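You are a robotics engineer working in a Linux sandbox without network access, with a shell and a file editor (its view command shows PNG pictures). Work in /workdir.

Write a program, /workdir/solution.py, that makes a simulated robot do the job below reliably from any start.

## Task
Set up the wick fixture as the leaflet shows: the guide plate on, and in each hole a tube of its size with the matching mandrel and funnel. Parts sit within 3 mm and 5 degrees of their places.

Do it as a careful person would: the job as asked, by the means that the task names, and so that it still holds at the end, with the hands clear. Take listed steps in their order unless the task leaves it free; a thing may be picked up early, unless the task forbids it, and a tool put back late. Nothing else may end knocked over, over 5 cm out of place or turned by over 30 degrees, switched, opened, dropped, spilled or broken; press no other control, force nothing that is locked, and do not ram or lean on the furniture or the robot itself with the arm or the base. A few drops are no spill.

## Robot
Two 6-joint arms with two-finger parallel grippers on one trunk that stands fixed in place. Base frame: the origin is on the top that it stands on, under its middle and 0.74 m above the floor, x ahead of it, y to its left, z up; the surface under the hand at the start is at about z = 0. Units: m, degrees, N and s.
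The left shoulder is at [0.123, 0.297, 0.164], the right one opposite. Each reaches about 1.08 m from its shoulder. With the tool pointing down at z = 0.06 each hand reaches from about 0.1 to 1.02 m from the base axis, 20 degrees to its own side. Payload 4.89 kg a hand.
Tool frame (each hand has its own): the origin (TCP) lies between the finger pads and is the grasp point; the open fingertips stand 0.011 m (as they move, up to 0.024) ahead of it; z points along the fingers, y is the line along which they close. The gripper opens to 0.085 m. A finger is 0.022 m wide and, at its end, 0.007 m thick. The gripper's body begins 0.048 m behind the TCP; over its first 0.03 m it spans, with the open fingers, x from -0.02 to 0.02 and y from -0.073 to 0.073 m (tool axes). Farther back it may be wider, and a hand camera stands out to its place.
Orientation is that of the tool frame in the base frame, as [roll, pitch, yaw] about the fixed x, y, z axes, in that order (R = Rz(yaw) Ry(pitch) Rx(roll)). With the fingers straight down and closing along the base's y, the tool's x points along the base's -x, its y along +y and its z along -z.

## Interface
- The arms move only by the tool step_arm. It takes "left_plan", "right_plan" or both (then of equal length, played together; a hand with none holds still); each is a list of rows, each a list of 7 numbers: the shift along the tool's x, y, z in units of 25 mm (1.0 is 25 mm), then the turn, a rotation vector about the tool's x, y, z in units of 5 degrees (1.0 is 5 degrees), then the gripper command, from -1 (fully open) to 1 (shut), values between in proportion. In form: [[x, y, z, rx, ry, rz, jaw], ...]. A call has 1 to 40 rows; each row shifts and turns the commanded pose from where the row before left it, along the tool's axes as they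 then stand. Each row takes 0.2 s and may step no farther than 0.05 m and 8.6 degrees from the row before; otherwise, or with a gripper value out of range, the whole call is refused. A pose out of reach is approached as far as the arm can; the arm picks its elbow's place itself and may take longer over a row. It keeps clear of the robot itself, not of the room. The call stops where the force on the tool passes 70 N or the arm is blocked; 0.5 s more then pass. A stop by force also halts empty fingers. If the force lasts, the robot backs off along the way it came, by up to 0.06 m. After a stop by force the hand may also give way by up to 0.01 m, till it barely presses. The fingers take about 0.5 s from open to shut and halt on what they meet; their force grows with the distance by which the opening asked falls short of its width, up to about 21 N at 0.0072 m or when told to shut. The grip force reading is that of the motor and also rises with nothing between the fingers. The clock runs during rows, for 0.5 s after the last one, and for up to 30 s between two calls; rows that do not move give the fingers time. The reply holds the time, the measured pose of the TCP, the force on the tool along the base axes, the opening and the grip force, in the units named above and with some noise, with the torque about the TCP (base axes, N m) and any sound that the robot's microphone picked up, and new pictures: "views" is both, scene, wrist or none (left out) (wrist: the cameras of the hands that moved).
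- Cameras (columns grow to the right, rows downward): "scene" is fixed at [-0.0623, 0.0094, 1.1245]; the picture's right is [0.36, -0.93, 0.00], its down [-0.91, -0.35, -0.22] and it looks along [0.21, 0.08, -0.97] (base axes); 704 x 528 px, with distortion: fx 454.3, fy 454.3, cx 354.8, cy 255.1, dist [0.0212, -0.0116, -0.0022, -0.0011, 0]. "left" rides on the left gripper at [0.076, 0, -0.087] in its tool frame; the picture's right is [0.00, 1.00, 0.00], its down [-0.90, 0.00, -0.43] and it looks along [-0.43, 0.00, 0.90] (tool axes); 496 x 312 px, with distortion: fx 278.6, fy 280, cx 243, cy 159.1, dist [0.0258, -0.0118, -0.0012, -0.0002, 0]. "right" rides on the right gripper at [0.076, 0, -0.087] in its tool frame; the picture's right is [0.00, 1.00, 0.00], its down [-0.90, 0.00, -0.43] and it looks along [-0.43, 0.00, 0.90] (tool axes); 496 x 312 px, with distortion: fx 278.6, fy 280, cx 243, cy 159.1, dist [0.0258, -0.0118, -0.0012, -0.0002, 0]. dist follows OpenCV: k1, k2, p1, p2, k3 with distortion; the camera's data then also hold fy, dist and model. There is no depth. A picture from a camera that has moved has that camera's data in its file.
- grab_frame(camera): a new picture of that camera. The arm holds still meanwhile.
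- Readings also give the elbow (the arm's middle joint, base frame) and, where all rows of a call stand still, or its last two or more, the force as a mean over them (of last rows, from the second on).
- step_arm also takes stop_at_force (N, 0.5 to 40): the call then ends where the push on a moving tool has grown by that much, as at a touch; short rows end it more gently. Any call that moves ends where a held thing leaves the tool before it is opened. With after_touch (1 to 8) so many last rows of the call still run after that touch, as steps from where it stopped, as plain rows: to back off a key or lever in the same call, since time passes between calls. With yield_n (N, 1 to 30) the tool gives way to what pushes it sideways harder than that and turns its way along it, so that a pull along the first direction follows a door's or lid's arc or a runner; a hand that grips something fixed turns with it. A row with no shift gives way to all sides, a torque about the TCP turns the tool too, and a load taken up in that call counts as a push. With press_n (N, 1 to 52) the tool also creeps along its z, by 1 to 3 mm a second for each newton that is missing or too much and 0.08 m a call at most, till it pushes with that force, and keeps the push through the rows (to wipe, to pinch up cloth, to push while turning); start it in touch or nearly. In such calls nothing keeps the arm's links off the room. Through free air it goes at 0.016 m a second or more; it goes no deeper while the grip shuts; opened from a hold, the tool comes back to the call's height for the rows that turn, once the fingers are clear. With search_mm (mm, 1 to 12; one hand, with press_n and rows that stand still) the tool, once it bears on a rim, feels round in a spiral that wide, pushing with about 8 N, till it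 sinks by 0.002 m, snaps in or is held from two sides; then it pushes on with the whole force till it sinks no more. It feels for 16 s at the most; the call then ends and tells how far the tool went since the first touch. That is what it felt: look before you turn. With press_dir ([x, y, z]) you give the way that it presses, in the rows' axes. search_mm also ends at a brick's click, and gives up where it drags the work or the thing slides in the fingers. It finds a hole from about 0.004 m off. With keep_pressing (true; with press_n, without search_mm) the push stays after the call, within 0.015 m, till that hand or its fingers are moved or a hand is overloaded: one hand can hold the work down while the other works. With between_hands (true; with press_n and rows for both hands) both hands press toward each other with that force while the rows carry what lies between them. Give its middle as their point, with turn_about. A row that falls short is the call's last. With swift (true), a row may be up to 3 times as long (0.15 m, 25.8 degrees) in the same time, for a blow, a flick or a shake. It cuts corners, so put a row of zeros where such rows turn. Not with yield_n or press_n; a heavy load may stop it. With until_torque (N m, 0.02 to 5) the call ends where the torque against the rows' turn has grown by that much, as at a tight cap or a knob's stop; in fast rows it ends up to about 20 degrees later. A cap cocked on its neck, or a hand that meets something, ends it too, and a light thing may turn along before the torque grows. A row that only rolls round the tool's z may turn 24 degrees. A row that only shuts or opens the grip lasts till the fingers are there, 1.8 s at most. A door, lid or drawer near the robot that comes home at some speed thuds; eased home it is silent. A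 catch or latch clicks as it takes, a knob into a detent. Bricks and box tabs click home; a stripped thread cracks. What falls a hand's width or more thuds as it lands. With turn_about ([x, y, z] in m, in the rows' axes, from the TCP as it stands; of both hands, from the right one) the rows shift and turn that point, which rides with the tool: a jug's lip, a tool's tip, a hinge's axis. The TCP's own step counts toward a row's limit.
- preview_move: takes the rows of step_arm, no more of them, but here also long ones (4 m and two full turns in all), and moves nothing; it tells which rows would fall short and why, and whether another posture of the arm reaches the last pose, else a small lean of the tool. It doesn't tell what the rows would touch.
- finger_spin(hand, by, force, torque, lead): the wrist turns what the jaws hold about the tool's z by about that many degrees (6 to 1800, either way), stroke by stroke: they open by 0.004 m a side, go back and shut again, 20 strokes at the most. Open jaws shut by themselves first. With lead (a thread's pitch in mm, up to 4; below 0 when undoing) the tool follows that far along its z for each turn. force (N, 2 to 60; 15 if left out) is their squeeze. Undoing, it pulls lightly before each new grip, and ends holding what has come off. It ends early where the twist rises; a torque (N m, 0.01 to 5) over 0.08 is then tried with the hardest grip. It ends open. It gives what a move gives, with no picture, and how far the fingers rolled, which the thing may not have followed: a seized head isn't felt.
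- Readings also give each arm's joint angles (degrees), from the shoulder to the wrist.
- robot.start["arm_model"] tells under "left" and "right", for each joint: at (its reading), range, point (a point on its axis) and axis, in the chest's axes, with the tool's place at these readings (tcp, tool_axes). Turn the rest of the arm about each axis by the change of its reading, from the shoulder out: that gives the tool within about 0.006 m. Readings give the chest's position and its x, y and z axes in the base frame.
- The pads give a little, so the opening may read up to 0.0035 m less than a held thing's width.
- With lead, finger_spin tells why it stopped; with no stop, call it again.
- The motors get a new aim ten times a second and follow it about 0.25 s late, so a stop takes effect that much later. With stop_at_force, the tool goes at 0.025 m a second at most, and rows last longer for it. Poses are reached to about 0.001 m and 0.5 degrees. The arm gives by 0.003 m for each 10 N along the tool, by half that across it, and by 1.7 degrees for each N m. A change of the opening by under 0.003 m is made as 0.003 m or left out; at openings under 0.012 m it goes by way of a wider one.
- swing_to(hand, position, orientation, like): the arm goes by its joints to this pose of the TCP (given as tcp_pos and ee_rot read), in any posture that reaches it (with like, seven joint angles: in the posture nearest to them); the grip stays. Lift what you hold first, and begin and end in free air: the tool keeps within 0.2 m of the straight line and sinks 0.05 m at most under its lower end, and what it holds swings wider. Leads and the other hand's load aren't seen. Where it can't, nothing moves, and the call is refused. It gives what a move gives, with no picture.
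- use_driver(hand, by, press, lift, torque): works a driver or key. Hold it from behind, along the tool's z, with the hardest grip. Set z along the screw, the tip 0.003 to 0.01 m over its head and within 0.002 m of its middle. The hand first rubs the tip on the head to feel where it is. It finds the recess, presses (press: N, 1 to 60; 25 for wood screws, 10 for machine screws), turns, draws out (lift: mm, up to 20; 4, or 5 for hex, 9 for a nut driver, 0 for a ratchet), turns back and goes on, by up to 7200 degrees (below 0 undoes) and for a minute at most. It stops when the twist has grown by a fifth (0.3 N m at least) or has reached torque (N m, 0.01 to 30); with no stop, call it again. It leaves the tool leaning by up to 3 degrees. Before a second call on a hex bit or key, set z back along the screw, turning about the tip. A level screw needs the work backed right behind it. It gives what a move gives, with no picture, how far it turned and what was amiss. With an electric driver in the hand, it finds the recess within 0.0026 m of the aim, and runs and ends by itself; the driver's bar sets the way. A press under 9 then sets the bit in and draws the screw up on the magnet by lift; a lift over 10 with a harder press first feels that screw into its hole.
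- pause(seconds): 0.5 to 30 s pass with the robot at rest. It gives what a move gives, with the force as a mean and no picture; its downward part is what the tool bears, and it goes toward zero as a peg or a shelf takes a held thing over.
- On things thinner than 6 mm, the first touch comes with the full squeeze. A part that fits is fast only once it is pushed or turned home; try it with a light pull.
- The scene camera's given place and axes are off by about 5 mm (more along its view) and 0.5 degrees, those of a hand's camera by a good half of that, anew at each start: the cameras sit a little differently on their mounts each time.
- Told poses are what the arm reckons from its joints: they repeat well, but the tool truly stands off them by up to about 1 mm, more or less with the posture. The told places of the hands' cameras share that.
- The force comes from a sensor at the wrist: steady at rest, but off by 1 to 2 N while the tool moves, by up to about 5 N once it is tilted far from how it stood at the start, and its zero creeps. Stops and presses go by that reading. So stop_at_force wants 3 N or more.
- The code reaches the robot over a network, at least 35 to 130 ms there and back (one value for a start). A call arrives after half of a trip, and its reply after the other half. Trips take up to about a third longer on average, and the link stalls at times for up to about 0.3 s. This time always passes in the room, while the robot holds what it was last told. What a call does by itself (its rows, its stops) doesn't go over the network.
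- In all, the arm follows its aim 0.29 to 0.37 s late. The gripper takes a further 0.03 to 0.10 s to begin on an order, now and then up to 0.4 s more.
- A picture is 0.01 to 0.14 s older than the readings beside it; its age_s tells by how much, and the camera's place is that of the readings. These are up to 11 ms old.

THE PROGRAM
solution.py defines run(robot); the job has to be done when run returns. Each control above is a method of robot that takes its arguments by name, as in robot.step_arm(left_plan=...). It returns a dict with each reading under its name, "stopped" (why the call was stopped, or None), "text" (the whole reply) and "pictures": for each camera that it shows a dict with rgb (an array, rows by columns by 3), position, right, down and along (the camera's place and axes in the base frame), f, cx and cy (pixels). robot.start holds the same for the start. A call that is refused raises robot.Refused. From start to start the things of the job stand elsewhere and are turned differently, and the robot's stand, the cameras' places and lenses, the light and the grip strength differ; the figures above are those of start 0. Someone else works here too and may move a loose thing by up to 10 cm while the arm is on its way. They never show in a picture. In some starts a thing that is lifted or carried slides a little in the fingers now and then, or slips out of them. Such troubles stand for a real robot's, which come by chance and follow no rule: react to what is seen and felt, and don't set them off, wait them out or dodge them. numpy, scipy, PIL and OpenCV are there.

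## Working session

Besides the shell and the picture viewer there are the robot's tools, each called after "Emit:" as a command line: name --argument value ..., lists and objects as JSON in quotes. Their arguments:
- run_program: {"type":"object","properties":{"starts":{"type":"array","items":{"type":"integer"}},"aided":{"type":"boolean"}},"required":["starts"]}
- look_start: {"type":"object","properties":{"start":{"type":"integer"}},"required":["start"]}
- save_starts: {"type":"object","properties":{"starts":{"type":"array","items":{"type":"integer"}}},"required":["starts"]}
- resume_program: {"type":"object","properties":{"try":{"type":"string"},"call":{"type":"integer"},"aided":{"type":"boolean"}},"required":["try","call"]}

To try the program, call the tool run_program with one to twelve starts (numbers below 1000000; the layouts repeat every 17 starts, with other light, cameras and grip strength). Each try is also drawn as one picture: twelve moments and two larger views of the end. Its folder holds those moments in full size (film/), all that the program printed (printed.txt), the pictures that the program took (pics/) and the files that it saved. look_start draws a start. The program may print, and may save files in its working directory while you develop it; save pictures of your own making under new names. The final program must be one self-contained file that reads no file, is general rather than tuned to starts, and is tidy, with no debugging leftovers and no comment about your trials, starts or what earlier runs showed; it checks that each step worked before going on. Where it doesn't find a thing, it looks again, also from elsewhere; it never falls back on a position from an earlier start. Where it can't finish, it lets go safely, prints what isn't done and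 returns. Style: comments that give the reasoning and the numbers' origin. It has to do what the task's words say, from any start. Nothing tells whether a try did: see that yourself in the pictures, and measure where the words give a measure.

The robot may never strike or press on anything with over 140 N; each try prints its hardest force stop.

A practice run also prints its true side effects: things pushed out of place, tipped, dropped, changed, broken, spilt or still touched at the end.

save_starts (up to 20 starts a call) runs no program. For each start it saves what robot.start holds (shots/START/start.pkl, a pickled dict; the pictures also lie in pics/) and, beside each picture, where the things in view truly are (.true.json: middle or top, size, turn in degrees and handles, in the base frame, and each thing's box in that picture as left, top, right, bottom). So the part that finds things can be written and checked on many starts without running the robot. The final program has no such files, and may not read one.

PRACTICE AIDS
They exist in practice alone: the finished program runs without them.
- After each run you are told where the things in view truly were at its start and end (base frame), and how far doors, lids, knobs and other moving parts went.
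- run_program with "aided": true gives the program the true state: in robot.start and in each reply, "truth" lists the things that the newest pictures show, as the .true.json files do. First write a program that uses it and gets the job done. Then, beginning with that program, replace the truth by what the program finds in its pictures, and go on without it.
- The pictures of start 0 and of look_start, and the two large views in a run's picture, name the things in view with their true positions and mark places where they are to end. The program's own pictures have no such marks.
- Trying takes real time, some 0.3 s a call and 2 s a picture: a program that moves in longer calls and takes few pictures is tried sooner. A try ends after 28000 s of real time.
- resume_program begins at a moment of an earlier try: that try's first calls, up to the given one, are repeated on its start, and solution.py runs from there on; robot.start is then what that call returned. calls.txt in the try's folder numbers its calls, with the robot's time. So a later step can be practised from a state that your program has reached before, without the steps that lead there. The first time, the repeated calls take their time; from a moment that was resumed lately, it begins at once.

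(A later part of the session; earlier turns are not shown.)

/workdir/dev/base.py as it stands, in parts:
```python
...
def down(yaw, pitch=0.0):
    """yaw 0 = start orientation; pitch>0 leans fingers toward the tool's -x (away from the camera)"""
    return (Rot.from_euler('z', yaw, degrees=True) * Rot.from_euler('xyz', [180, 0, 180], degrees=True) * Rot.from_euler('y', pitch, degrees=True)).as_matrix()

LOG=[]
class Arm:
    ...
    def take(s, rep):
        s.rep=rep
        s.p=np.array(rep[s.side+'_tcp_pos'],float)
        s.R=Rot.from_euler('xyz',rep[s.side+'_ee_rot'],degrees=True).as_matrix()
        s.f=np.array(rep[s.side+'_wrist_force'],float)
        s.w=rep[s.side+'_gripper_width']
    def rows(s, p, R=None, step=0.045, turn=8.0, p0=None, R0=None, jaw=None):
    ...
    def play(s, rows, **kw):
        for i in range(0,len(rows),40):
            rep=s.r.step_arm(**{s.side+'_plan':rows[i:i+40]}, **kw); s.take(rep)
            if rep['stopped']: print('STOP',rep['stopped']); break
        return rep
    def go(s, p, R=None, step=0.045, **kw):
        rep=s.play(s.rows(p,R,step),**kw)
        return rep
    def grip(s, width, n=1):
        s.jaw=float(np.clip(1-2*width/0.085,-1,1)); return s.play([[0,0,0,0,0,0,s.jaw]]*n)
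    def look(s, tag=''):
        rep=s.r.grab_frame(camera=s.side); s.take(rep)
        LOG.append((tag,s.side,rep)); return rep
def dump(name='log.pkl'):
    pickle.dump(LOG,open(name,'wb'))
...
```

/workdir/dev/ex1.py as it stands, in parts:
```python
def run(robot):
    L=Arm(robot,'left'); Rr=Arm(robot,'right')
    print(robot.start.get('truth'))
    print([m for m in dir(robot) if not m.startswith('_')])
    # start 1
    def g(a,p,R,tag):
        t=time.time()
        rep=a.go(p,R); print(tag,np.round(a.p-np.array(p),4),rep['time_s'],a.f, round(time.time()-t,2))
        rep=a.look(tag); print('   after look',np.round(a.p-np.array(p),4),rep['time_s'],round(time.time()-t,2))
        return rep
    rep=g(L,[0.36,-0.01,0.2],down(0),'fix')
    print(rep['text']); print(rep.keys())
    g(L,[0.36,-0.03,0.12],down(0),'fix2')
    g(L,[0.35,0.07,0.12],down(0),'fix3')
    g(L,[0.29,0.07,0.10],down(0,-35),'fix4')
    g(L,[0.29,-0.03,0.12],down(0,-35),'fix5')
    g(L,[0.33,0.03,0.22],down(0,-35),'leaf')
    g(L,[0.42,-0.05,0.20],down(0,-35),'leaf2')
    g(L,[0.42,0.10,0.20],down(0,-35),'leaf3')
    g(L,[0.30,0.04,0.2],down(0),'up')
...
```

Emit:
run_program --starts '[1]' --aided true

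```text
start 1: the program crashed; ended at 2 s after 2 calls; force stops 0; side effects: none; picture: runs/003_start1/film.png
truly, at the start (base frame, m): guide plate middle [0.173, 0.247, 0.005], turned 133.0 degrees; wide copper tube middle [0.4, 0.272, 0.06], turned -90.0 degrees; thick mandrel middle [0.4, -0.243, 0.068], turned -90.0 degrees; wide funnel middle [0.256, 0.042, 0.016], turned 47.0 degrees; narrow copper tube middle [0.4, 0.317, 0.06], turned -90.0 degrees; thin mandrel middle [0.4, -0.334, 0.068], turned -90.0 degrees; narrow funnel middle [0.204, -0.263, 0.016], turned -136.0 degrees; narrow copper tube middle [0.4, 0.182, 0.06], turned -90.0 degrees; thin mandrel middle [0.401, -0.379, 0.068], turned -90.0 degrees; narrow funnel middle [0.321, -0.408, 0.016], turned 20.0 degrees; wide copper tube middle [0.4, 0.227, 0.06], turned -90.0 degrees; thick mandrel middle [0.4, -0.288, 0.068], turned -90.0 degrees; wide funnel middle [0.579, -0.28, 0.016], turned -96.0 degrees; wick leaflet middle [0.573, 0.029, 0.133], turned -86.0 degrees; starter kit leaflet middle [0.901, -0.55, 0.133], turned 90.0 degrees
truly, at the end (base frame, m): guide plate middle [0.173, 0.247, 0.005], turned 133.0 degrees; wide copper tube middle [0.4, 0.272, 0.06], turned -90.0 degrees; thick mandrel middle [0.4, -0.243, 0.068], turned -90.0 degrees; wide funnel middle [0.256, 0.042, 0.016], turned 47.0 degrees; narrow copper tube middle [0.4, 0.317, 0.06], turned -90.0 degrees; thin mandrel middle [0.4, -0.334, 0.068], turned -90.0 degrees; narrow funnel middle [0.204, -0.263, 0.016], turned -136.0 degrees; narrow copper tube middle [0.4, 0.182, 0.06], turned -90.0 degrees; thin mandrel middle [0.401, -0.379, 0.068], turned -90.0 degrees; narrow funnel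 middle [0.321, -0.408, 0.016], turned 20.0 degrees; wide copper tube middle [0.4, 0.227, 0.06], turned -90.0 degrees; thick mandrel middle [0.4, -0.288, 0.068], turned -90.0 degrees; wide funnel middle [0.579, -0.28, 0.016], turned -96.0 degrees; wick leaflet middle [0.573, 0.029, 0.133], turned -86.0 degrees; starter kit leaflet middle [0.901, -0.55, 0.133], turned 90.0 degrees
, 0.032], 'yaw': 47.0, 'tilt': 0, 'foot_top_z': [0.0, 0.032]}, {'name': 'narrow copper tube', 'centre': [0.4, 0.317, 0.06], 'size': [0.01, 0.01, 0.11], 'yaw': -90.0, 'tilt': 0, 'foot_top_z': [0.005, 0.115]}, {'name': 'thin mandrel', 'centre': [0.4, -0.334, 0.068], 'size': [0.007, 0.007, 0.125], 'yaw': -90.0, 'tilt': 1, 'foot_top_z': [0.005, 0.13]}, {'name': 'narrow funnel', 'centre': [0.204, -0.263, 0.016], 'size': [0.028, 0.027, 0.032], 'yaw': -136.0, 'tilt': 0, 'foot_top_z': [0.0, 0.032]}, {'name': 'narrow copper tube', 'centre': [0.4, 0.182, 0.06], 'size': [0.01, 0.01, 0.11], 'yaw': -90.0, 'tilt': 0, 'foot_top_z': [0.005, 0.115]}, {'name': 'thin mandrel', 'centre': [0.401, -0.379, 0.068], 'size': [0.007, 0.007, 0.125], 'yaw': -90.0, 'tilt': 2, 'foot_top_z': [0.005, 0.13]}, {'name': 'narrow funnel', 'centre': [0.321, -0.408, 0.016], 'size': [0.028, 0.027, 0.032], 'yaw': 20.0, 'tilt': 0, 'foot_top_z': [0.0, 0.032]}, {'name': 'wide copper tube', 'centre': [0.4, 0.227, 0.06], 'size': [0.012, 0.012, 0.11], 'yaw': -90.0, 'tilt': 0, 'foot_top_z': [0.005, 0.115]}, {'name': 'thick mandrel', 'centre': [0.4, -0.288, 0.068], 'size': [0.009, 0.009, 0.125], 'yaw': -90.0, 'tilt': 0, 'foot_top_z': [0.005, 0.13]}, {'name': 'wide funnel', 'centre': [0.579, -0.28, 0.016], 'size': [0.028, 0.027, 0.032], 'yaw': -96.0, 'tilt': 0, 'foot_top_z': [0.0, 0.032]}, {'name': 'wick leaflet', 'centre': [0.573, 0.029, 0.133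], 'size': [0.42, 0.193, 0.265], 'yaw': -86.0, 'tilt': 0, 'foot_top_z': [0.0, 0.265]}, {'name': 'starter kit leaflet', 'centre': [0.901, -0.55, 0.133], 'size': [0.42, 0.193, 0.265], 'yaw': 90.0, 'tilt': 0, 'foot_top_z': [0.0, 0.265]}]
['Refused', 'start']
fix [-0.0002  0.0003 -0.0008] 1.5 [ 0.2 -0.1  0.4] 0.88
Traceback (most recent call last):
  File "solution.py", line 56, in run
    rep=g(L,[0.36,-0.01,0.2],down(0),'fix')
  File "solution.py", line 54, in g
    rep=a.look(tag); print('   after look',np.round(a.p-np.array(p),4),rep['time_s'],round(time.time()-t,2))
  File "solution.py", line 40, in look
    rep=s.r.grab_frame(camera=s.side); s.take(rep)
                                       ~~~~~~^^^^^
  File "solution.py", line 15, in take
    s.p=np.array(rep[s.side+'_tcp_pos'],float)
                 ~~~^^^^^^^^^^^^^^^^^^^
KeyError: 'left_tcp_pos'
```

```bash
cd /workdir/dev; python3 - <<'EOF'
s=open('base.py').read()
s=s.replace("""rep=s.r.grab_frame(camera=s.side); s.take(rep)
        LOG.append((tag,s.side,rep)); return rep""","""rep=s.r.grab_frame(camera=s.side)
        LOG.append((tag,s.side,rep,s.rep)); return rep""")
open('base.py','w').write(s)
s=open('ex1.py').read()
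s=s.replace("    print(robot.start.get('truth'))\n","").replace("rep=a.look(tag); print('   after look',np.round(a.p-np.array(p),4),rep['time_s'],round(time.time()-t,2))","rep=a.look(tag)")
s=s.replace("print(rep['text']); print(rep.keys())","print(rep['text']); print(rep.keys()); print(L.rep['text'], L.rep.keys())")
open('ex1.py','w').write(s)
EOF
cat base.py ex1.py > ../solution.py
```

```text
(no output)
```

Emit:
run_program --starts '[1]' --aided true

```text
start 1: the program ran to its end; ended at 38 s after 48 calls; force stops 0; side effects: none; picture: runs/004_start1/film.png
truly, at the start (base frame, m): guide plate middle [0.173, 0.247, 0.005], turned 133.0 degrees; wide copper tube middle [0.4, 0.272, 0.06], turned -90.0 degrees; thick mandrel middle [0.4, -0.243, 0.068], turned -90.0 degrees; wide funnel middle [0.256, 0.042, 0.016], turned 47.0 degrees; narrow copper tube middle [0.4, 0.317, 0.06], turned -90.0 degrees; thin mandrel middle [0.4, -0.334, 0.068], turned -90.0 degrees; narrow funnel middle [0.204, -0.263, 0.016], turned -136.0 degrees; narrow copper tube middle [0.4, 0.182, 0.06], turned -90.0 degrees; thin mandrel middle [0.401, -0.379, 0.068], turned -90.0 degrees; narrow funnel middle [0.321, -0.408, 0.016], turned 20.0 degrees; wide copper tube middle [0.4, 0.227, 0.06], turned -90.0 degrees; thick mandrel middle [0.4, -0.288, 0.068], turned -90.0 degrees; wide funnel middle [0.579, -0.28, 0.016], turned -96.0 degrees; wick leaflet middle [0.573, 0.029, 0.133], turned -86.0 degrees; starter kit leaflet middle [0.901, -0.55, 0.133], turned 90.0 degrees
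truly, at the end (base frame, m): guide plate middle [0.173, 0.247, 0.005], turned 133.0 degrees; wide copper tube middle [0.4, 0.272, 0.06], turned -90.0 degrees; thick mandrel middle [0.4, -0.243, 0.068], turned -90.0 degrees; wide funnel middle [0.256, 0.042, 0.016], turned 47.0 degrees; narrow copper tube middle [0.4, 0.317, 0.06], turned -90.0 degrees; thin mandrel middle [0.4, -0.334, 0.068], turned -90.0 degrees; narrow funnel middle [0.204, -0.263, 0.016], turned -136.0 degrees; narrow copper tube middle [0.4, 0.182, 0.06], turned -90.0 degrees; thin mandrel middle [0.401, -0.379, 0.068], turned -90.0 degrees; narrow funnel middle [0.321, -0.408, 0.016], turned 20.0 degrees; wide copper tube middle [0.4, 0.227, 0.06], turned -90.0 degrees; thick mandrel middle [0.4, -0.288, 0.068], turned -90.0 degrees; wide funnel middle [0.579, -0.28, 0.016], turned -96.0 degrees; wick leaflet middle [0.573, 0.029, 0.133], turned -86.0 degrees
os: [0.3598, -0.0097, 0.1992]
left_ee_rot: [-180.0, -0.1, 180.0]
left_wrist_force: [0.2, -0.1, 0.4]
left_wrist_torque: [-0.02, 0.03, 0.0]
left_gripper_width: 0.0852
left_finger_force: 0.2
left_joint angles: [40.3, 5.8, 0.0, 106.0, 111.7, 90.0, 40.3]
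left_elbow: [0.0879, 0.3871, 0.5871]
right_tcp_pos: [0.5678, -0.4522, 0.2939]
right_ee_rot: [180.0, 0.1, 179.9]
right_wrist_force: [-0.3, 0.3, -0.1]
right_wrist_torque: [-0.05, -0.05, 0.0]
right_gripper_width: 0.0852
right_finger_force: 0.1
right_joint angles: [-18.9, 0.3, 0.0, 97.5, 97.8, 89.9, -18.8]
right_elbow: [0.0639, -0.4141, 0.589]
left joints allow a turn about the tool's z of: [210.0, -130.0]
chest position: [-0.0001, -0.0, 0.164]
chest axes: [[1.0, 0.0, 0.0], [0.0, 1.0, 0.0], [0.0, 0.0, 1.0]] dict_keys(['stopped', 'text', 'time_s', 'left_tcp_pos', 'left_ee_rot', 'left_wrist_force', 'left_wrist_torque', 'left_gripper_width', 'left_finger_force', 'left_joint angles', 'left_elbow', 'right_tcp_pos', 'right_ee_rot', 'right_wrist_force', 'right_wrist_torque', 'right_gripper_width', 'right_finger_force', 'right_joint angles', 'right_elbow', "left joints allow a turn about the tool's z of", 'chest position', 'chest axes', 'truth', 'pictures'])
fix2 [ 0.0003 -0.0002  0.0012] 2.6 [ 0.5 -0.1  0.2] 0.92
fix3 [-0.0002  0.0002 -0.001 ] 3.9 [-0.3  0.   0.3] 0.79
fix4 [0.0012 0.0004 0.0002] 5.6 [0.7 1.9 1. ] 1.07
fix5 [-0.0011 -0.0008  0.0005] 6.9 [0.2 1.9 1. ] 0.84
leaf [0.0003 0.001  0.0004] 8.3 [0.3 1.8 0.9] 0.81
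leaf2 [ 0.0007  0.     -0.0002] 9.6 [0.6 2.3 0.8] 0.93
leaf3 [-0.0011  0.0002 -0.0006] 11.1 [0.2 1.4 1.1] 0.97
up [ 0.0002 -0.0002  0.0003] 12.8 [ 0.3 -0.6  0.3] 0.95
funnel [-0.0006 -0.0003 -0.0002] 14.3 [0.3 0.2 0.4] 0.86
funnel2 [0.0008 0.0004 0.0005] 16.1 [0.3 1.8 1.1] 1.07
up [-0.001  -0.0003 -0.0003] 17.8 [ 0.  -0.3 -0.4] 1.02
tubes [ 0.0003  0.0003 -0.0001] 19.7 [-0.2 -0.7  0. ] 1.05
tubes2 [-0.0001 -0.0004  0.    ] 20.8 [0.  0.2 0.1] 0.73
tubes3 [0.0003 0.0003 0.0003] 22.5 [0.5 1.7 0.7] 0.99
up [-0.0002  0.     -0.0002] 24.4 [-0.3 -0.1 -0.5] 1.07
plate [-0.0003  0.0007  0.0004] 26.3 [ 0.2 -0.1 -0.2] 1.25
plate2 [-0.0005  0.0001  0.    ] 27.6 [ 0.  -0.2  0.3] 0.8
up [-0.0002 -0.0002  0.0001] 29.5 [-0.2 -0.1 -0.7] 1.12
mand [-0.0007  0.0004  0.    ] 31.4 [-0.4 -0.4  0. ] 0.99
mand2 [0.0005 0.0001 0.0004] 32.5 [-1.  -0.6  0.1] 0.7
mand3 [ 0.0005  0.0001 -0.0001] 34.2 [-0.3 -0.5 -0.8] 1.09
up [-0.0002 -0.0001  0.0002] 35.9 [ 0.  -0.2 -0.3] 1.13
nf [ 0.0001 -0.0015 -0.0003] 37.6 [-0.2 -0.9 -0.3] 0.96
```

```bash
cd /workdir; ls runs/004_start1 runs/004_start1/pics | head -30; head -5 runs/004_start1/calls.txt; cat > dev/mont.py <<'EOF'
import sys,pickle,cv2,numpy as np
def mont(ims,cols,out,scale=1):
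    ims=[cv2.resize(i,None,fx=scale,fy=scale,interpolation=cv2.INTER_CUBIC) if scale!=1 else i for i in ims]
    h=max(i.shape[0] for i in ims); w=max(i.shape[1] for i in ims)
    ims=[cv2.copyMakeBorder(i,0,h-i.shape[0],0,w-i.shape[1],cv2.BORDER_CONSTANT) for i in ims]
    while len(ims)%cols: ims.append(np.zeros_like(ims[0]))
    cv2.imwrite(out,np.vstack([np.hstack(ims[i:i+cols]) for i in range(0,len(ims),cols)]))
if __name__=='__main__':
    L=pickle.load(open(sys.argv[1],'rb')); idx=eval(sys.argv[2]); cols=int(sys.argv[3]); sc=float(sys.argv[4])
    ims=[]
    for i in idx:
        tag,side,rep=L[i][:3]
        im=np.ascontiguousarray(rep['pictures'][side]['rgb'][::-1,::-1,::-1] if side!='scene' else rep['pictures'][side]['rgb'][:,:,::-1])
        im=cv2.resize(im,None,fx=sc,fy=sc,interpolation=cv2.INTER_CUBIC)
        cv2.putText(im,f'{i} {tag}',(5,20),0,0.6,(0,255,255),2); ims.append(im)
    mont(ims,cols,'/workdir/tmp/m.png')
EOF
python3 dev/mont.py runs/004_start1/log.pkl "[1,2,3,4,9,10]" 2 1.8
```

```text
runs/004_start1:
calls.txt
film
film.png
log.pkl
pics
printed.txt
solution.py

runs/004_start1/pics:
000_left.json
000_left.png
000_right.json
000_right.png
000_scene.json
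000_scene.png
002_left.json
002_left.png
004_left.json
004_left.png
006_left.json
006_left.png
009_left.json
009_left.png
011_left.json
011_left.png
013_left.json
013_left.png
015_left.json
015_left.png
1 1.5 s step_arm
2 1.5 s grab_frame
3 2.6 s step_arm
4 2.6 s grab_frame
5 3.9 s step_arm
```

View /workdir/tmp/m.png

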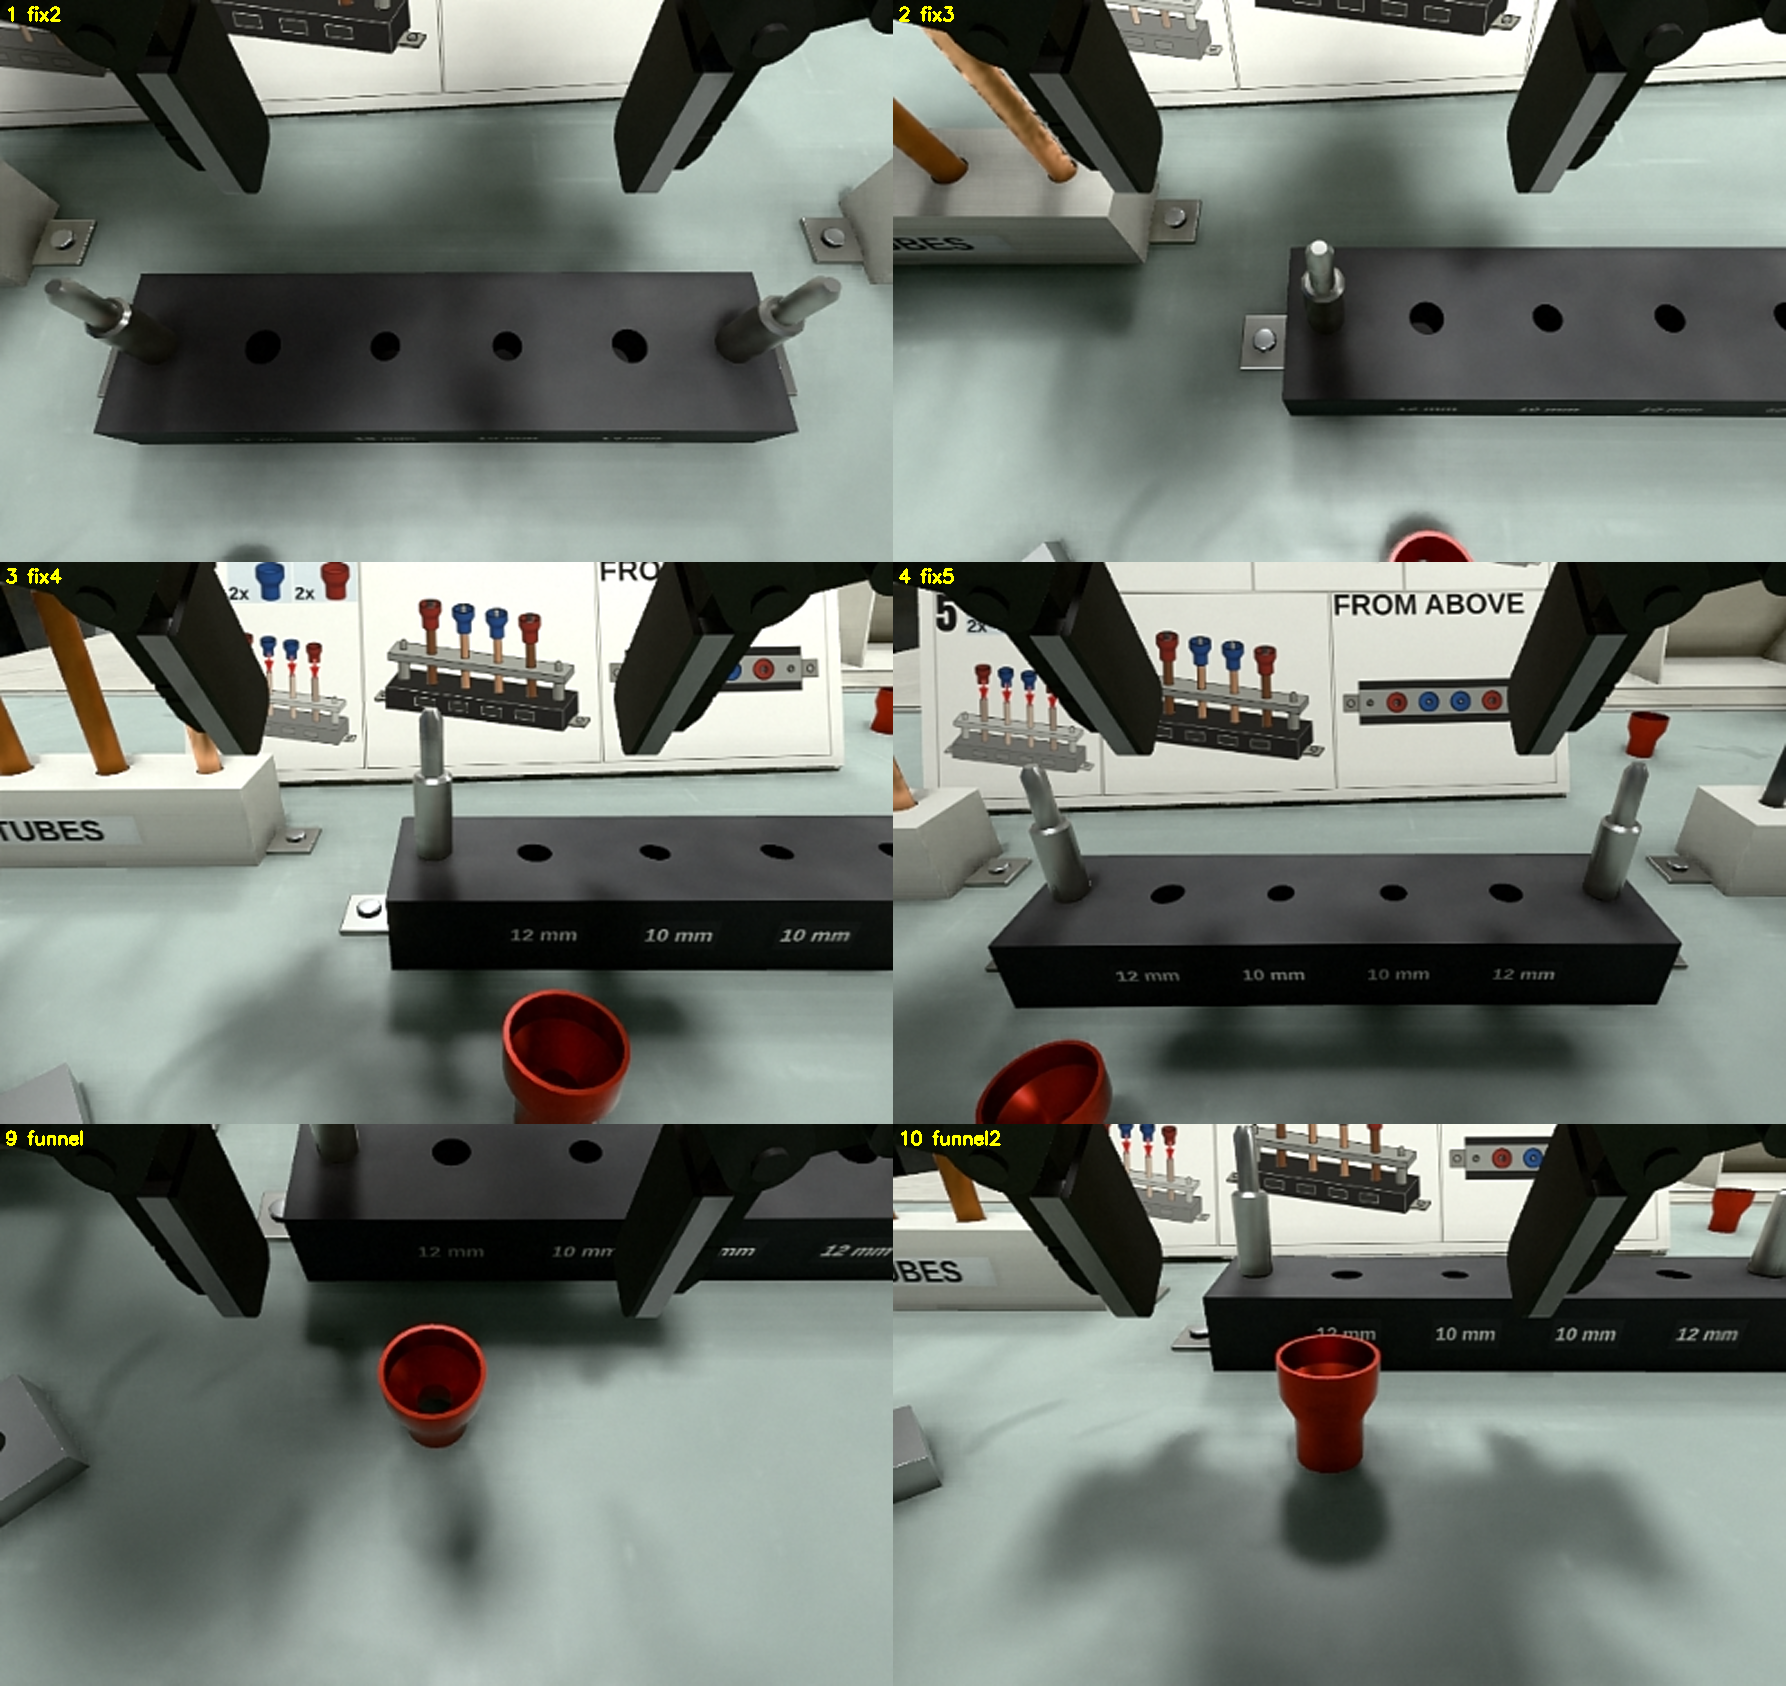

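```bash
cd /workdir; python3 dev/mont.py runs/004_start1/log.pkl "[13,14,17,20,21,23]" 2 1.6; cp tmp/m.png tmp/m2.png;  python3 dev/mont.py runs/004_start1/log.pkl "[5,6,7]" 2 1.8
```

```text
(no output)
```

View /workdir/tmp/m2.png

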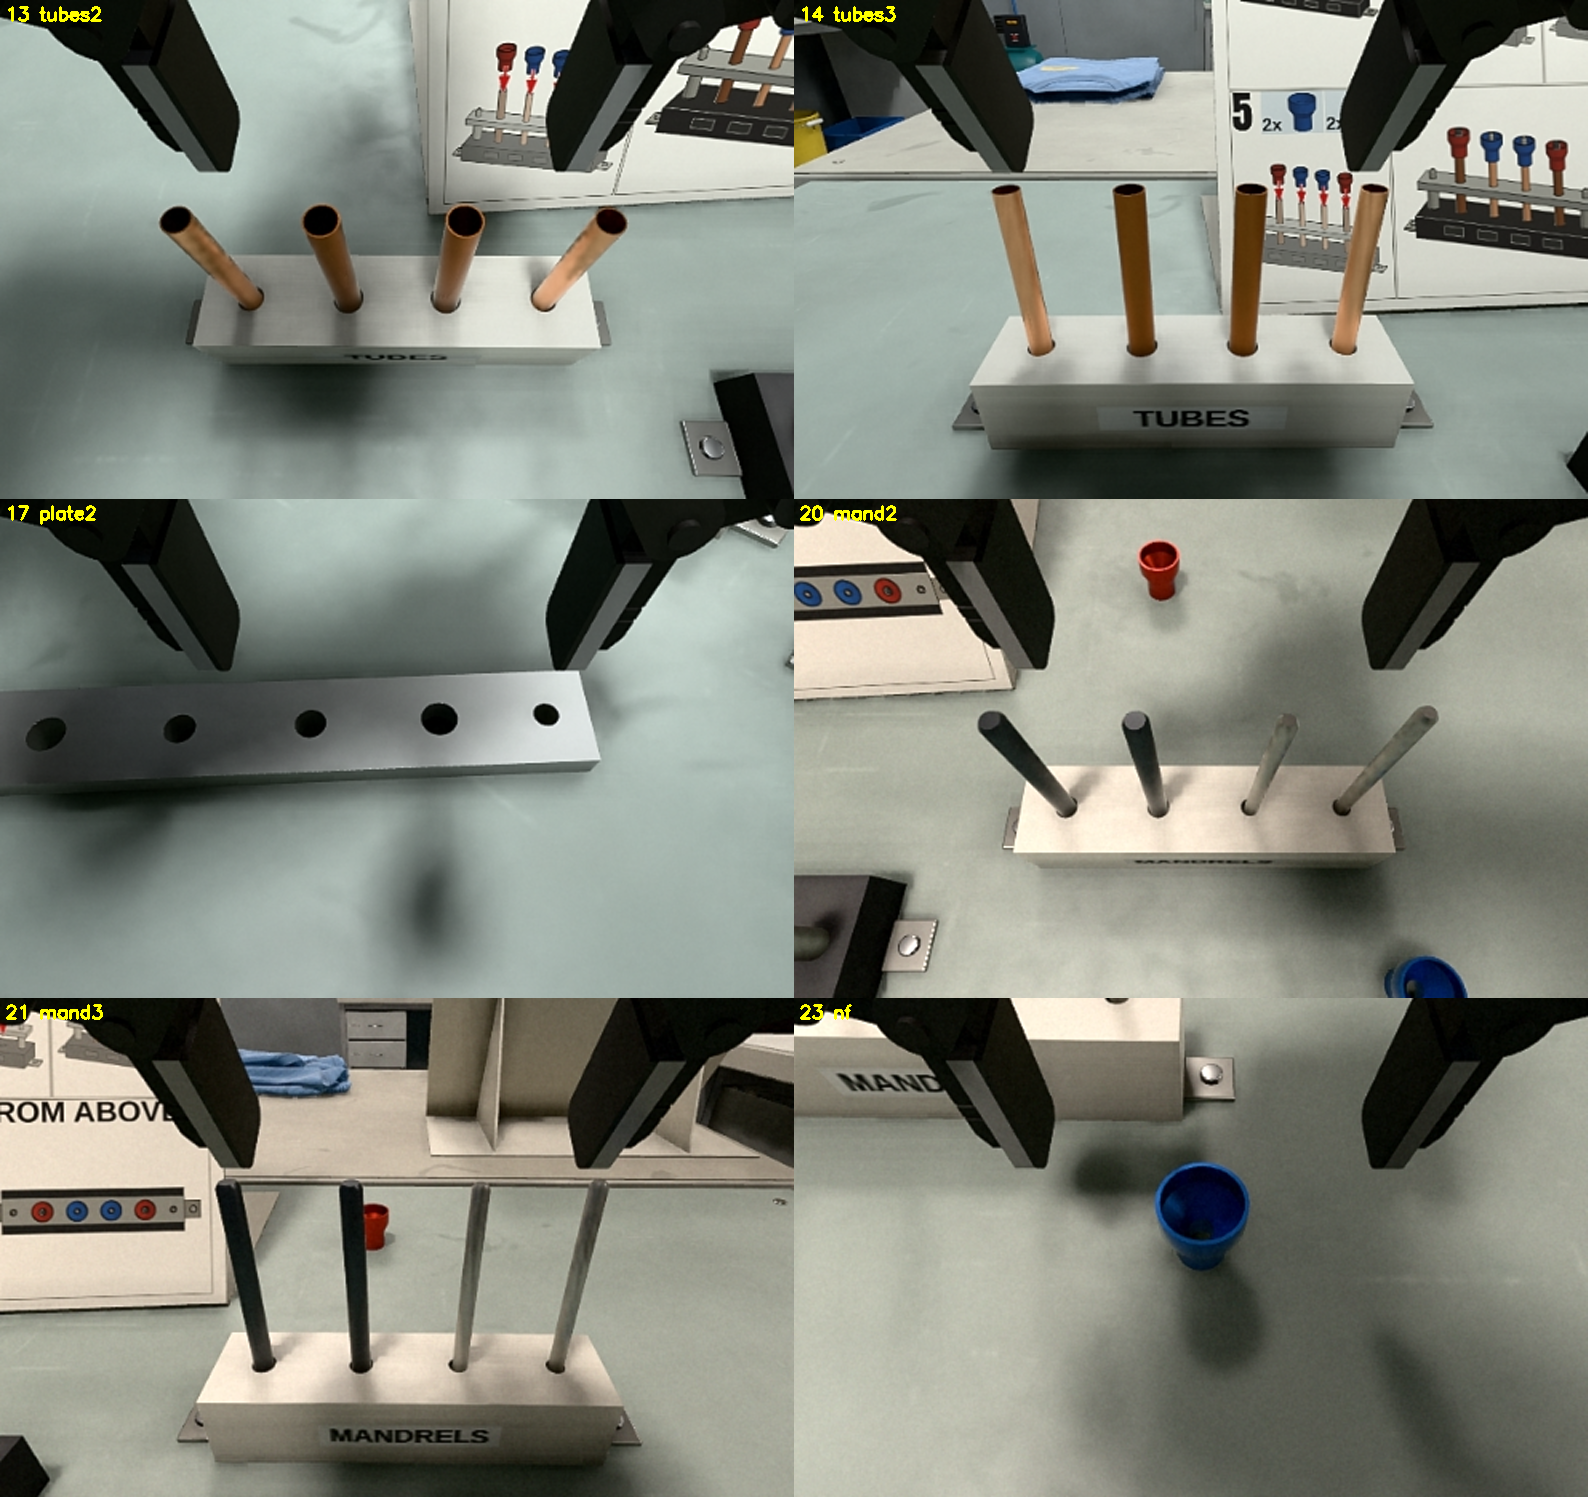

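View /workdir/tmp/m.png

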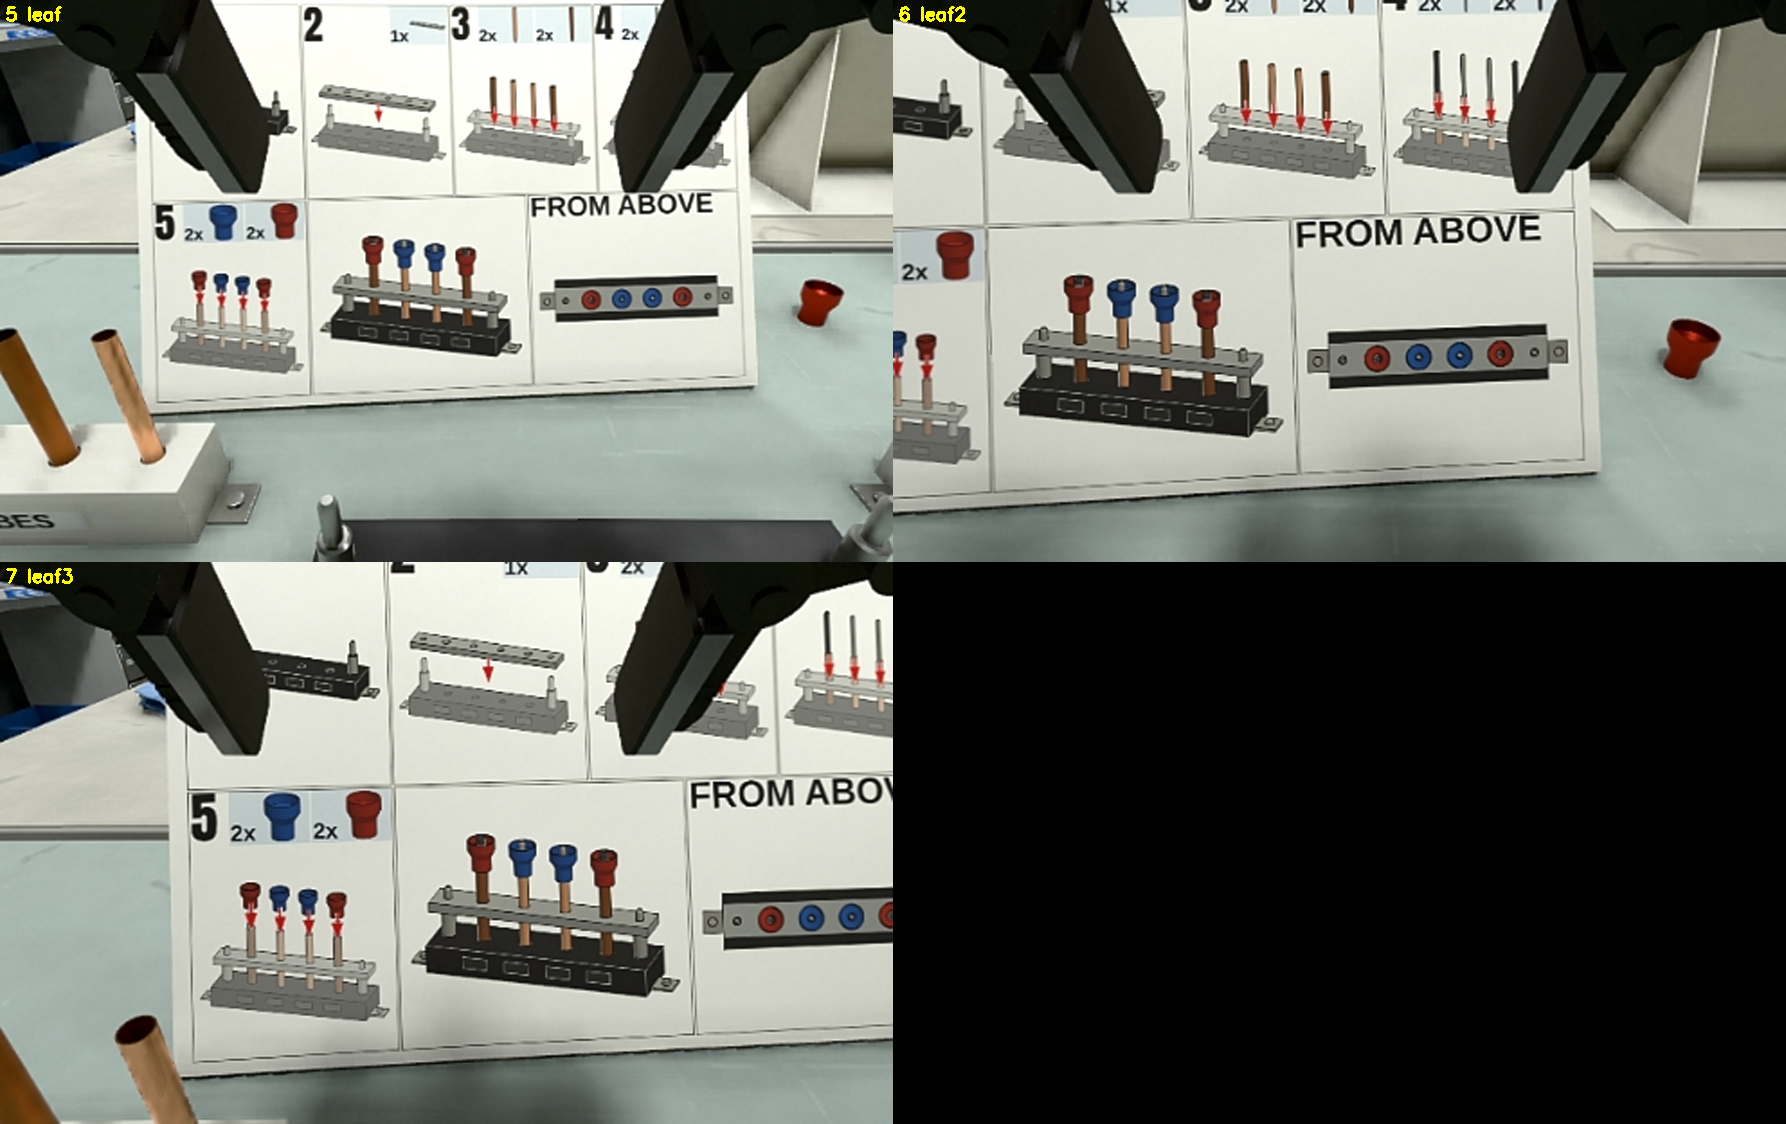

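```bash
cd /workdir/dev; cat > geo.py <<'EOF'
import pickle,numpy as np,cv2
from scipy.spatial.transform import Rotation as Rot
from scipy.optimize import least_squares
L=pickle.load(open('../runs/004_start1/log.pkl','rb'))
def cam(i):
    return L[i][2]['pictures'][L[i][1]]
def ray(c,u,v):
    K=np.array([[c['f'],0,c['cx']],[0,c['fy'],c['cy']],[0,0,1]])
    x,y=cv2.undistortPoints(np.array([[[u,v]]],float),K,np.array(c['dist']))[0,0]
    d=c['right']*x+c['down']*y+c['along']; return c['position'],d/np.linalg.norm(d)
def tri(obs):
    A=np.zeros((3,3));b=np.zeros(3);R=[]
    for i,xd,yd,s in obs:
        o,d=ray(cam(i),495-((xd+.5)/s-.5),311-((yd+.5)/s-.5)); M=np.eye(3)-np.outer(d,d);A+=M;b+=M@o;R.append((M,o))
    p=np.linalg.solve(A,b); return np.round(p*1000,1),[round(1000*np.linalg.norm(M@(p-o)),1) for M,o in R]
s=1.8
print('hole1',tri([(1,262,347,s),(2,1426-893,318,s),(3,534,853-562,s),(4,1167-893,894-562,s),(9,451,1152-1124,s),(10,1346-893,1274-1124,s)]))
print('hole2',tri([(1,385,346,s),(2,1547-893,318,s),(3,655,852-562,s),(4,1280-893,893-562,s),(9,585,1152-1124,s)]))
print('hole3',tri([(1,507,346,s),(2,1669-893,318,s),(3,777,852-562,s),(4,1393-893,893-562,s)]))
print('hole4',tri([(1,629,346,s),(4,1506-893,893-562,s)]))
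print('pin top',tri([(1,55,287,s),(2,1319-893,248,s),(3,430,711-562,s),(4,1030-893,767-562,s)]))
print('pin top2',tri([(1,831,285,s),(4,1638-893,765-562,s)]))
print('shoulder',tri([(1,108,317,s),(2,1323-893,283,s),(3,432,779-562,s),(4,1050-893,829-562,s)]))
print('post foot',tri([(3,434,852-562,s),(4,1070-893,893-562,s),(2,1326-893,318,s)]))
print('corner NL',tri([(1,94,432,s),(2,1283-893,401,s),(3,387,901-562,s),(4,989-893,945-562,s),(9,285,1219-1124,s)]))
print('corner NL bottom',tri([(1,139,443,s),(3,392,969-562,s),(4,1015-893,1007-562,s),(9,308,1280-1124,s)]))
print('corner FL',tri([(1,141,274,s),(2,1291-893,247,s),(3,401,816-562,s)]))
print('corner NR',tri([(1,798,431,s),(4,1681-893,943-562,s)]))
print('funnel rim',tri([(9,433,1370-1124,s),(10,1328-893,1356-1124,s),(3,566,1040-562,s)]))
t=1.6
print('tube1 top',tri([(13,176,220,t),(14,1006-794,190,t)]))
print('tube2 top',tri([(13,321,220,t),(14,1129-794,190,t)]))
print('tube4 top',tri([(13,609,220,t),(14,1374-794,189,t)]))
print('rack NL',tri([(13,193,348,t),(14,970-794,385,t)]),tri([(13,600,347,t),(14,1414-794,384,t)]),tri([(13,588,255,t),(14,1377-794,315,t)]))
print('leaf BR',tri([(5,757,386,s),(6,1601-893,471,s),(4,1570-893,794-562,s)]))
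print('leaf BL',tri([(13,429,213,t),(14,1221-794,313,t),(7,180,1076-562,s)]))
print('leaf mid',tri([(5,527,196,s),(6,1294-893,220,s),(7,688,781-562,s)]))
print('leaf mid2',tri([(5,306,199,s),(6,985-893,228,s),(7,394,787-562,s)]))
for i in [0,1,3,16,20]:
    c=cam(i); r=L[i][3]; sd=L[i][1]
    R=Rot.from_euler('xyz',r[sd+'_ee_rot'],degrees=True).as_matrix(); p=np.array(r[sd+'_tcp_pos'])
    print(np.round(R.T@(c['position']-p),4),np.round(R.T@c['along'],4),np.round(R.T@c['right'],4),c['age_s'],c['position'],c['f'],c['fy'],c['cx'],c['cy'],c['dist'])
print(L[0][2].keys(), L[0][2]['text'])
EOF
python3 geo.py; cd ..; python3 -c "
import pickle
for i in range(17):
    d=pickle.load(open(f'shots/{i}/start.pkl','rb'))
    for s in ['left','right']:
        c=d['pictures'][s]; print(i,s,c['f'],c['fy'],c['cx'],c['cy'],c['dist'],c['model'],end=' | ')
    c=d['pictures']['scene']; print(c['model'],c['dist'],c['rgb'].shape)
" | head -6
```

```text
hole1 (array([339.8,  41.2,  30. ]), [np.float64(0.2), np.float64(0.2), np.float64(0.1), np.float64(0.2), np.float64(0.2), np.float64(0.2)])
hole2 (array([340. ,  -3.8,  30. ]), [np.float64(0.4), np.float64(0.2), np.float64(0.3), np.float64(0.3), np.float64(0.5)])
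hole3 (array([340.1, -49. ,  30.1]), [np.float64(0.3), np.float64(0.1), np.float64(0.3), np.float64(0.3)])
hole4 (array([340.3, -94.2,  29.8]), [np.float64(0.2), np.float64(0.2)])
pin top (array([340.3,  78.7,  83.4]), [np.float64(0.2), np.float64(0.2), np.float64(0.2), np.float64(0.2)])
pin top2 (array([ 340.6, -131.4,   83.9]), [np.float64(0.2), np.float64(0.2)])
shoulder (array([340.4,  78.8,  59.6]), [np.float64(0.2), np.float64(0.4), np.float64(0.2), np.float64(0.6)])
post foot (array([339.2,  78.7,  31. ]), [np.float64(0.1), np.float64(0.2), np.float64(0.3)])
corner NL (array([309.8,  92.7,  30.3]), [np.float64(0.4), np.float64(0.5), np.float64(0.2), np.float64(0.3), np.float64(0.4)])
corner NL bottom (array([310. ,  93.4,   0.7]), [np.float64(0.6), np.float64(0.3), np.float64(0.3), np.float64(0.3)])
corner FL (array([369.7,  93.4,  30.2]), [np.float64(0.4), np.float64(0.4), np.float64(0.7)])
corner NR (array([ 310.6, -146.3,   30.5]), [np.float64(0.4), np.float64(0.4)])
funnel rim (array([255.8,  45.7,  32.1]), [np.float64(0.1), np.float64(0.0), np.float64(0.0)])
tube1 top (array([399.8, 320.8, 114.8]), [np.float64(0.1), np.float64(0.1)])
tube2 top (array([400.1, 276. , 114.6]), [np.float64(0.1), np.float64(0.1)])
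tube4 top (array([400.7, 186.2, 114.7]), [np.float64(0.0), np.float64(0.0)])
rack NL (array([376.4, 341.7,  41.3]), [np.float64(0.1), np.float64(0.1)]) (array([378.4, 163.4,  39.5]), [np.float64(0.1), np.float64(0.1)]) (array([422.6, 161.8,  39.3]), [np.float64(0.9), np.float64(0.9)])
leaf BR (array([ 493.5, -185.3,    2. ]), [np.float64(0.3), np.float64(0.2), np.float64(0.1)])
leaf BL (array([466.3, 235.3,   3.9]), [np.float64(1.0), np.float64(1.9), np.float64(1.2)])
leaf mid (array([549.5, -21. , 123.5]), [np.float64(1.1), np.float64(0.6), np.float64(0.6)])
leaf mid2 (array([538.3, 130.6, 124.8]), [np.float64(0.5), np.float64(0.5), np.float64(0.2)])
[ 0.0763  0.0006 -0.0877] [-4.311e-01 -1.000e-04  9.023e-01] [3.e-04 1.e+00 2.e-04] 0.033 [ 0.2837 -0.0091  0.287 ] 278.6 280.0 243.0 159.1 [ 0.0258 -0.0118 -0.0012 -0.0002  0.    ]
[ 0.0762  0.0006 -0.0877] [-4.313e-01 -5.000e-04  9.021e-01] [-1.e-04  1.e+00  5.e-04] 0.048 [ 0.2843 -0.0296  0.209 ] 278.6 280.0 243.0 159.1 [ 0.0258 -0.0118 -0.0012 -0.0002  0.    ]
[ 0.0758  0.0006 -0.0874] [-4.311e-01 -5.000e-04  9.023e-01] [0.e+00 1.e+00 6.e-04] 0.035 [0.1789 0.0705 0.1281] 278.6 280.0 243.0 159.1 [ 0.0258 -0.0118 -0.0012 -0.0002  0.    ]
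[ 0.0757  0.0007 -0.0875] [-4.301e-01 -9.000e-04  9.028e-01] [1.0e-04 1.0e+00 1.1e-03] 0.031 [0.1511 0.1628 0.2379] 278.6 280.0 243.0 159.1 [ 0.0258 -0.0118 -0.0012 -0.0002  0.    ]
[ 0.0766  0.0005 -0.0873] [-4.314e-01  5.000e-04  9.021e-01] [ 6.e-04  1.e+00 -2.e-04] 0.035 [ 0.3341 -0.3093  0.2528] 278.6 280.0 243.0 159.1 [ 0.0258 -0.0118 -0.0012 -0.0002  0.    ]
dict_keys(['stopped', 'text', 'taken', 'truth', 'pictures']) taken
0 left 278.6 280.0 243.0 159.1 [ 0.0258 -0.0118 -0.0012 -0.0002  0.    ] radial | 0 right 278.6 280.0 243.0 159.1 [ 0.0258 -0.0118 -0.0012 -0.0002  0.    ] radial | radial [ 0.0212 -0.0116 -0.0022 -0.0011  0.    ] (528, 704, 3)
1 left 278.6 280.0 243.0 159.1 [ 0.0258 -0.0118 -0.0012 -0.0002  0.    ] radial | 1 right 278.6 280.0 243.0 159.1 [ 0.0258 -0.0118 -0.0012 -0.0002  0.    ] radial | radial [ 0.0212 -0.0116 -0.0022 -0.0011  0.    ] (528, 704, 3)
2 left 278.6 280.0 243.0 159.1 [ 0.0258 -0.0118 -0.0012 -0.0002  0.    ] radial | 2 right 278.6 280.0 243.0 159.1 [ 0.0258 -0.0118 -0.0012 -0.0002  0.    ] radial | radial [ 0.0212 -0.0116 -0.0022 -0.0011  0.    ] (528, 704, 3)
3 left 278.6 280.0 243.0 159.1 [ 0.0258 -0.0118 -0.0012 -0.0002  0.    ] radial | 3 right 278.6 280.0 243.0 159.1 [ 0.0258 -0.0118 -0.0012 -0.0002  0.    ] radial | radial [ 0.0212 -0.0116 -0.0022 -0.0011  0.    ] (528, 704, 3)
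4 left 278.6 280.0 243.0 159.1 [ 0.0258 -0.0118 -0.0012 -0.0002  0.    ] radial | 4 right 278.6 280.0 243.0 159.1 [ 0.0258 -0.0118 -0.0012 -0.0002  0.    ] radial | radial [ 0.0212 -0.0116 -0.0022 -0.0011  0.    ] (528, 704, 3)
5 left 278.6 280.0 243.0 159.1 [ 0.0258 -0.0118 -0.0012 -0.0002  0.    ] radial | 5 right 278.6 280.0 243.0 159.1 [ 0.0258 -0.0118 -0.0012 -0.0002  0.    ] radial | radial [ 0.0212 -0.0116 -0.0022 -0.0011  0.    ] (528, 704, 3)
```

```bash
cd /workdir/dev; cat > ex2.py <<'EOF'
def run(robot):
    L=Arm(robot,'left'); Rr=Arm(robot,'right')
    def show(t,a,p): print(t,np.round((a.p-p)*1000,1),a.rep[a.side+'_ee_rot'],a.rep['time_s'],a.f)
    pc=L.p.copy(); Rc=L.R.copy()
    for tgt,R in [([0.36,0.07,0.2],down(0)),([0.36,0.07,0.15],down(0)),([0.361,0.07,0.15],down(0)),([0.361,0.0703,0.15],down(0)),([0.36,0.07,0.15],down(80)),([0.3,0.2,0.25],down(0))]:
        tgt=np.array(tgt)
        L.play(L.rows(tgt,R,p0=pc,R0=Rc)); pc=tgt; Rc=R; show('move',L,pc)
        for k in range(2):
            L.take(robot.pause(seconds=0.5)); show('  pause',L,pc)
        L.play([[0,0,0,0,0,0,-1]]); show('  zero',L,pc)
    for w in [0.06,0.04,0.02,0.0]:
        L.grip(w); print(w,L.w,L.rep['left_finger_force'],L.rep['time_s']); L.look(f'w{w}')
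    L.grip(0.085)
    for tgt,R in [([0.198,0.422,0.03],down(58)),([0.05,0.255,0.03],down(-40)),([0.06,-0.05,0.03],down(0)),([0.173,0.247,0.03],down(-47))]:
        rep=robot.preview_move(left_plan=L.rows(tgt,R)); print({k:v for k,v in rep.items()})
    for tgt,R in [([0.198,0.422,0.03],down(58)),([0.06,-0.05,0.03],down(0)),([0.3,0.2,0.25],down(0))]:
        rep=robot.preview_move(right_plan=Rr.rows(tgt,R)); print({k:v for k,v in rep.items()})
    L.go([0.2,0.12,0.2],down(150)); L.look('pole'); print(L.rep['text'])
    L.go([0.2,0.1,0.15],down(140,-35)); L.look('pole')
    L.go([0.2,0.1,0.25],down(140,-50)); L.look('pole')
    L.go([0.25,0.0,0.2],down(140,-50)); L.look('pole')
    dump()
EOF
cat base.py ex2.py > ../solution.py
```

```text
(no output)
```

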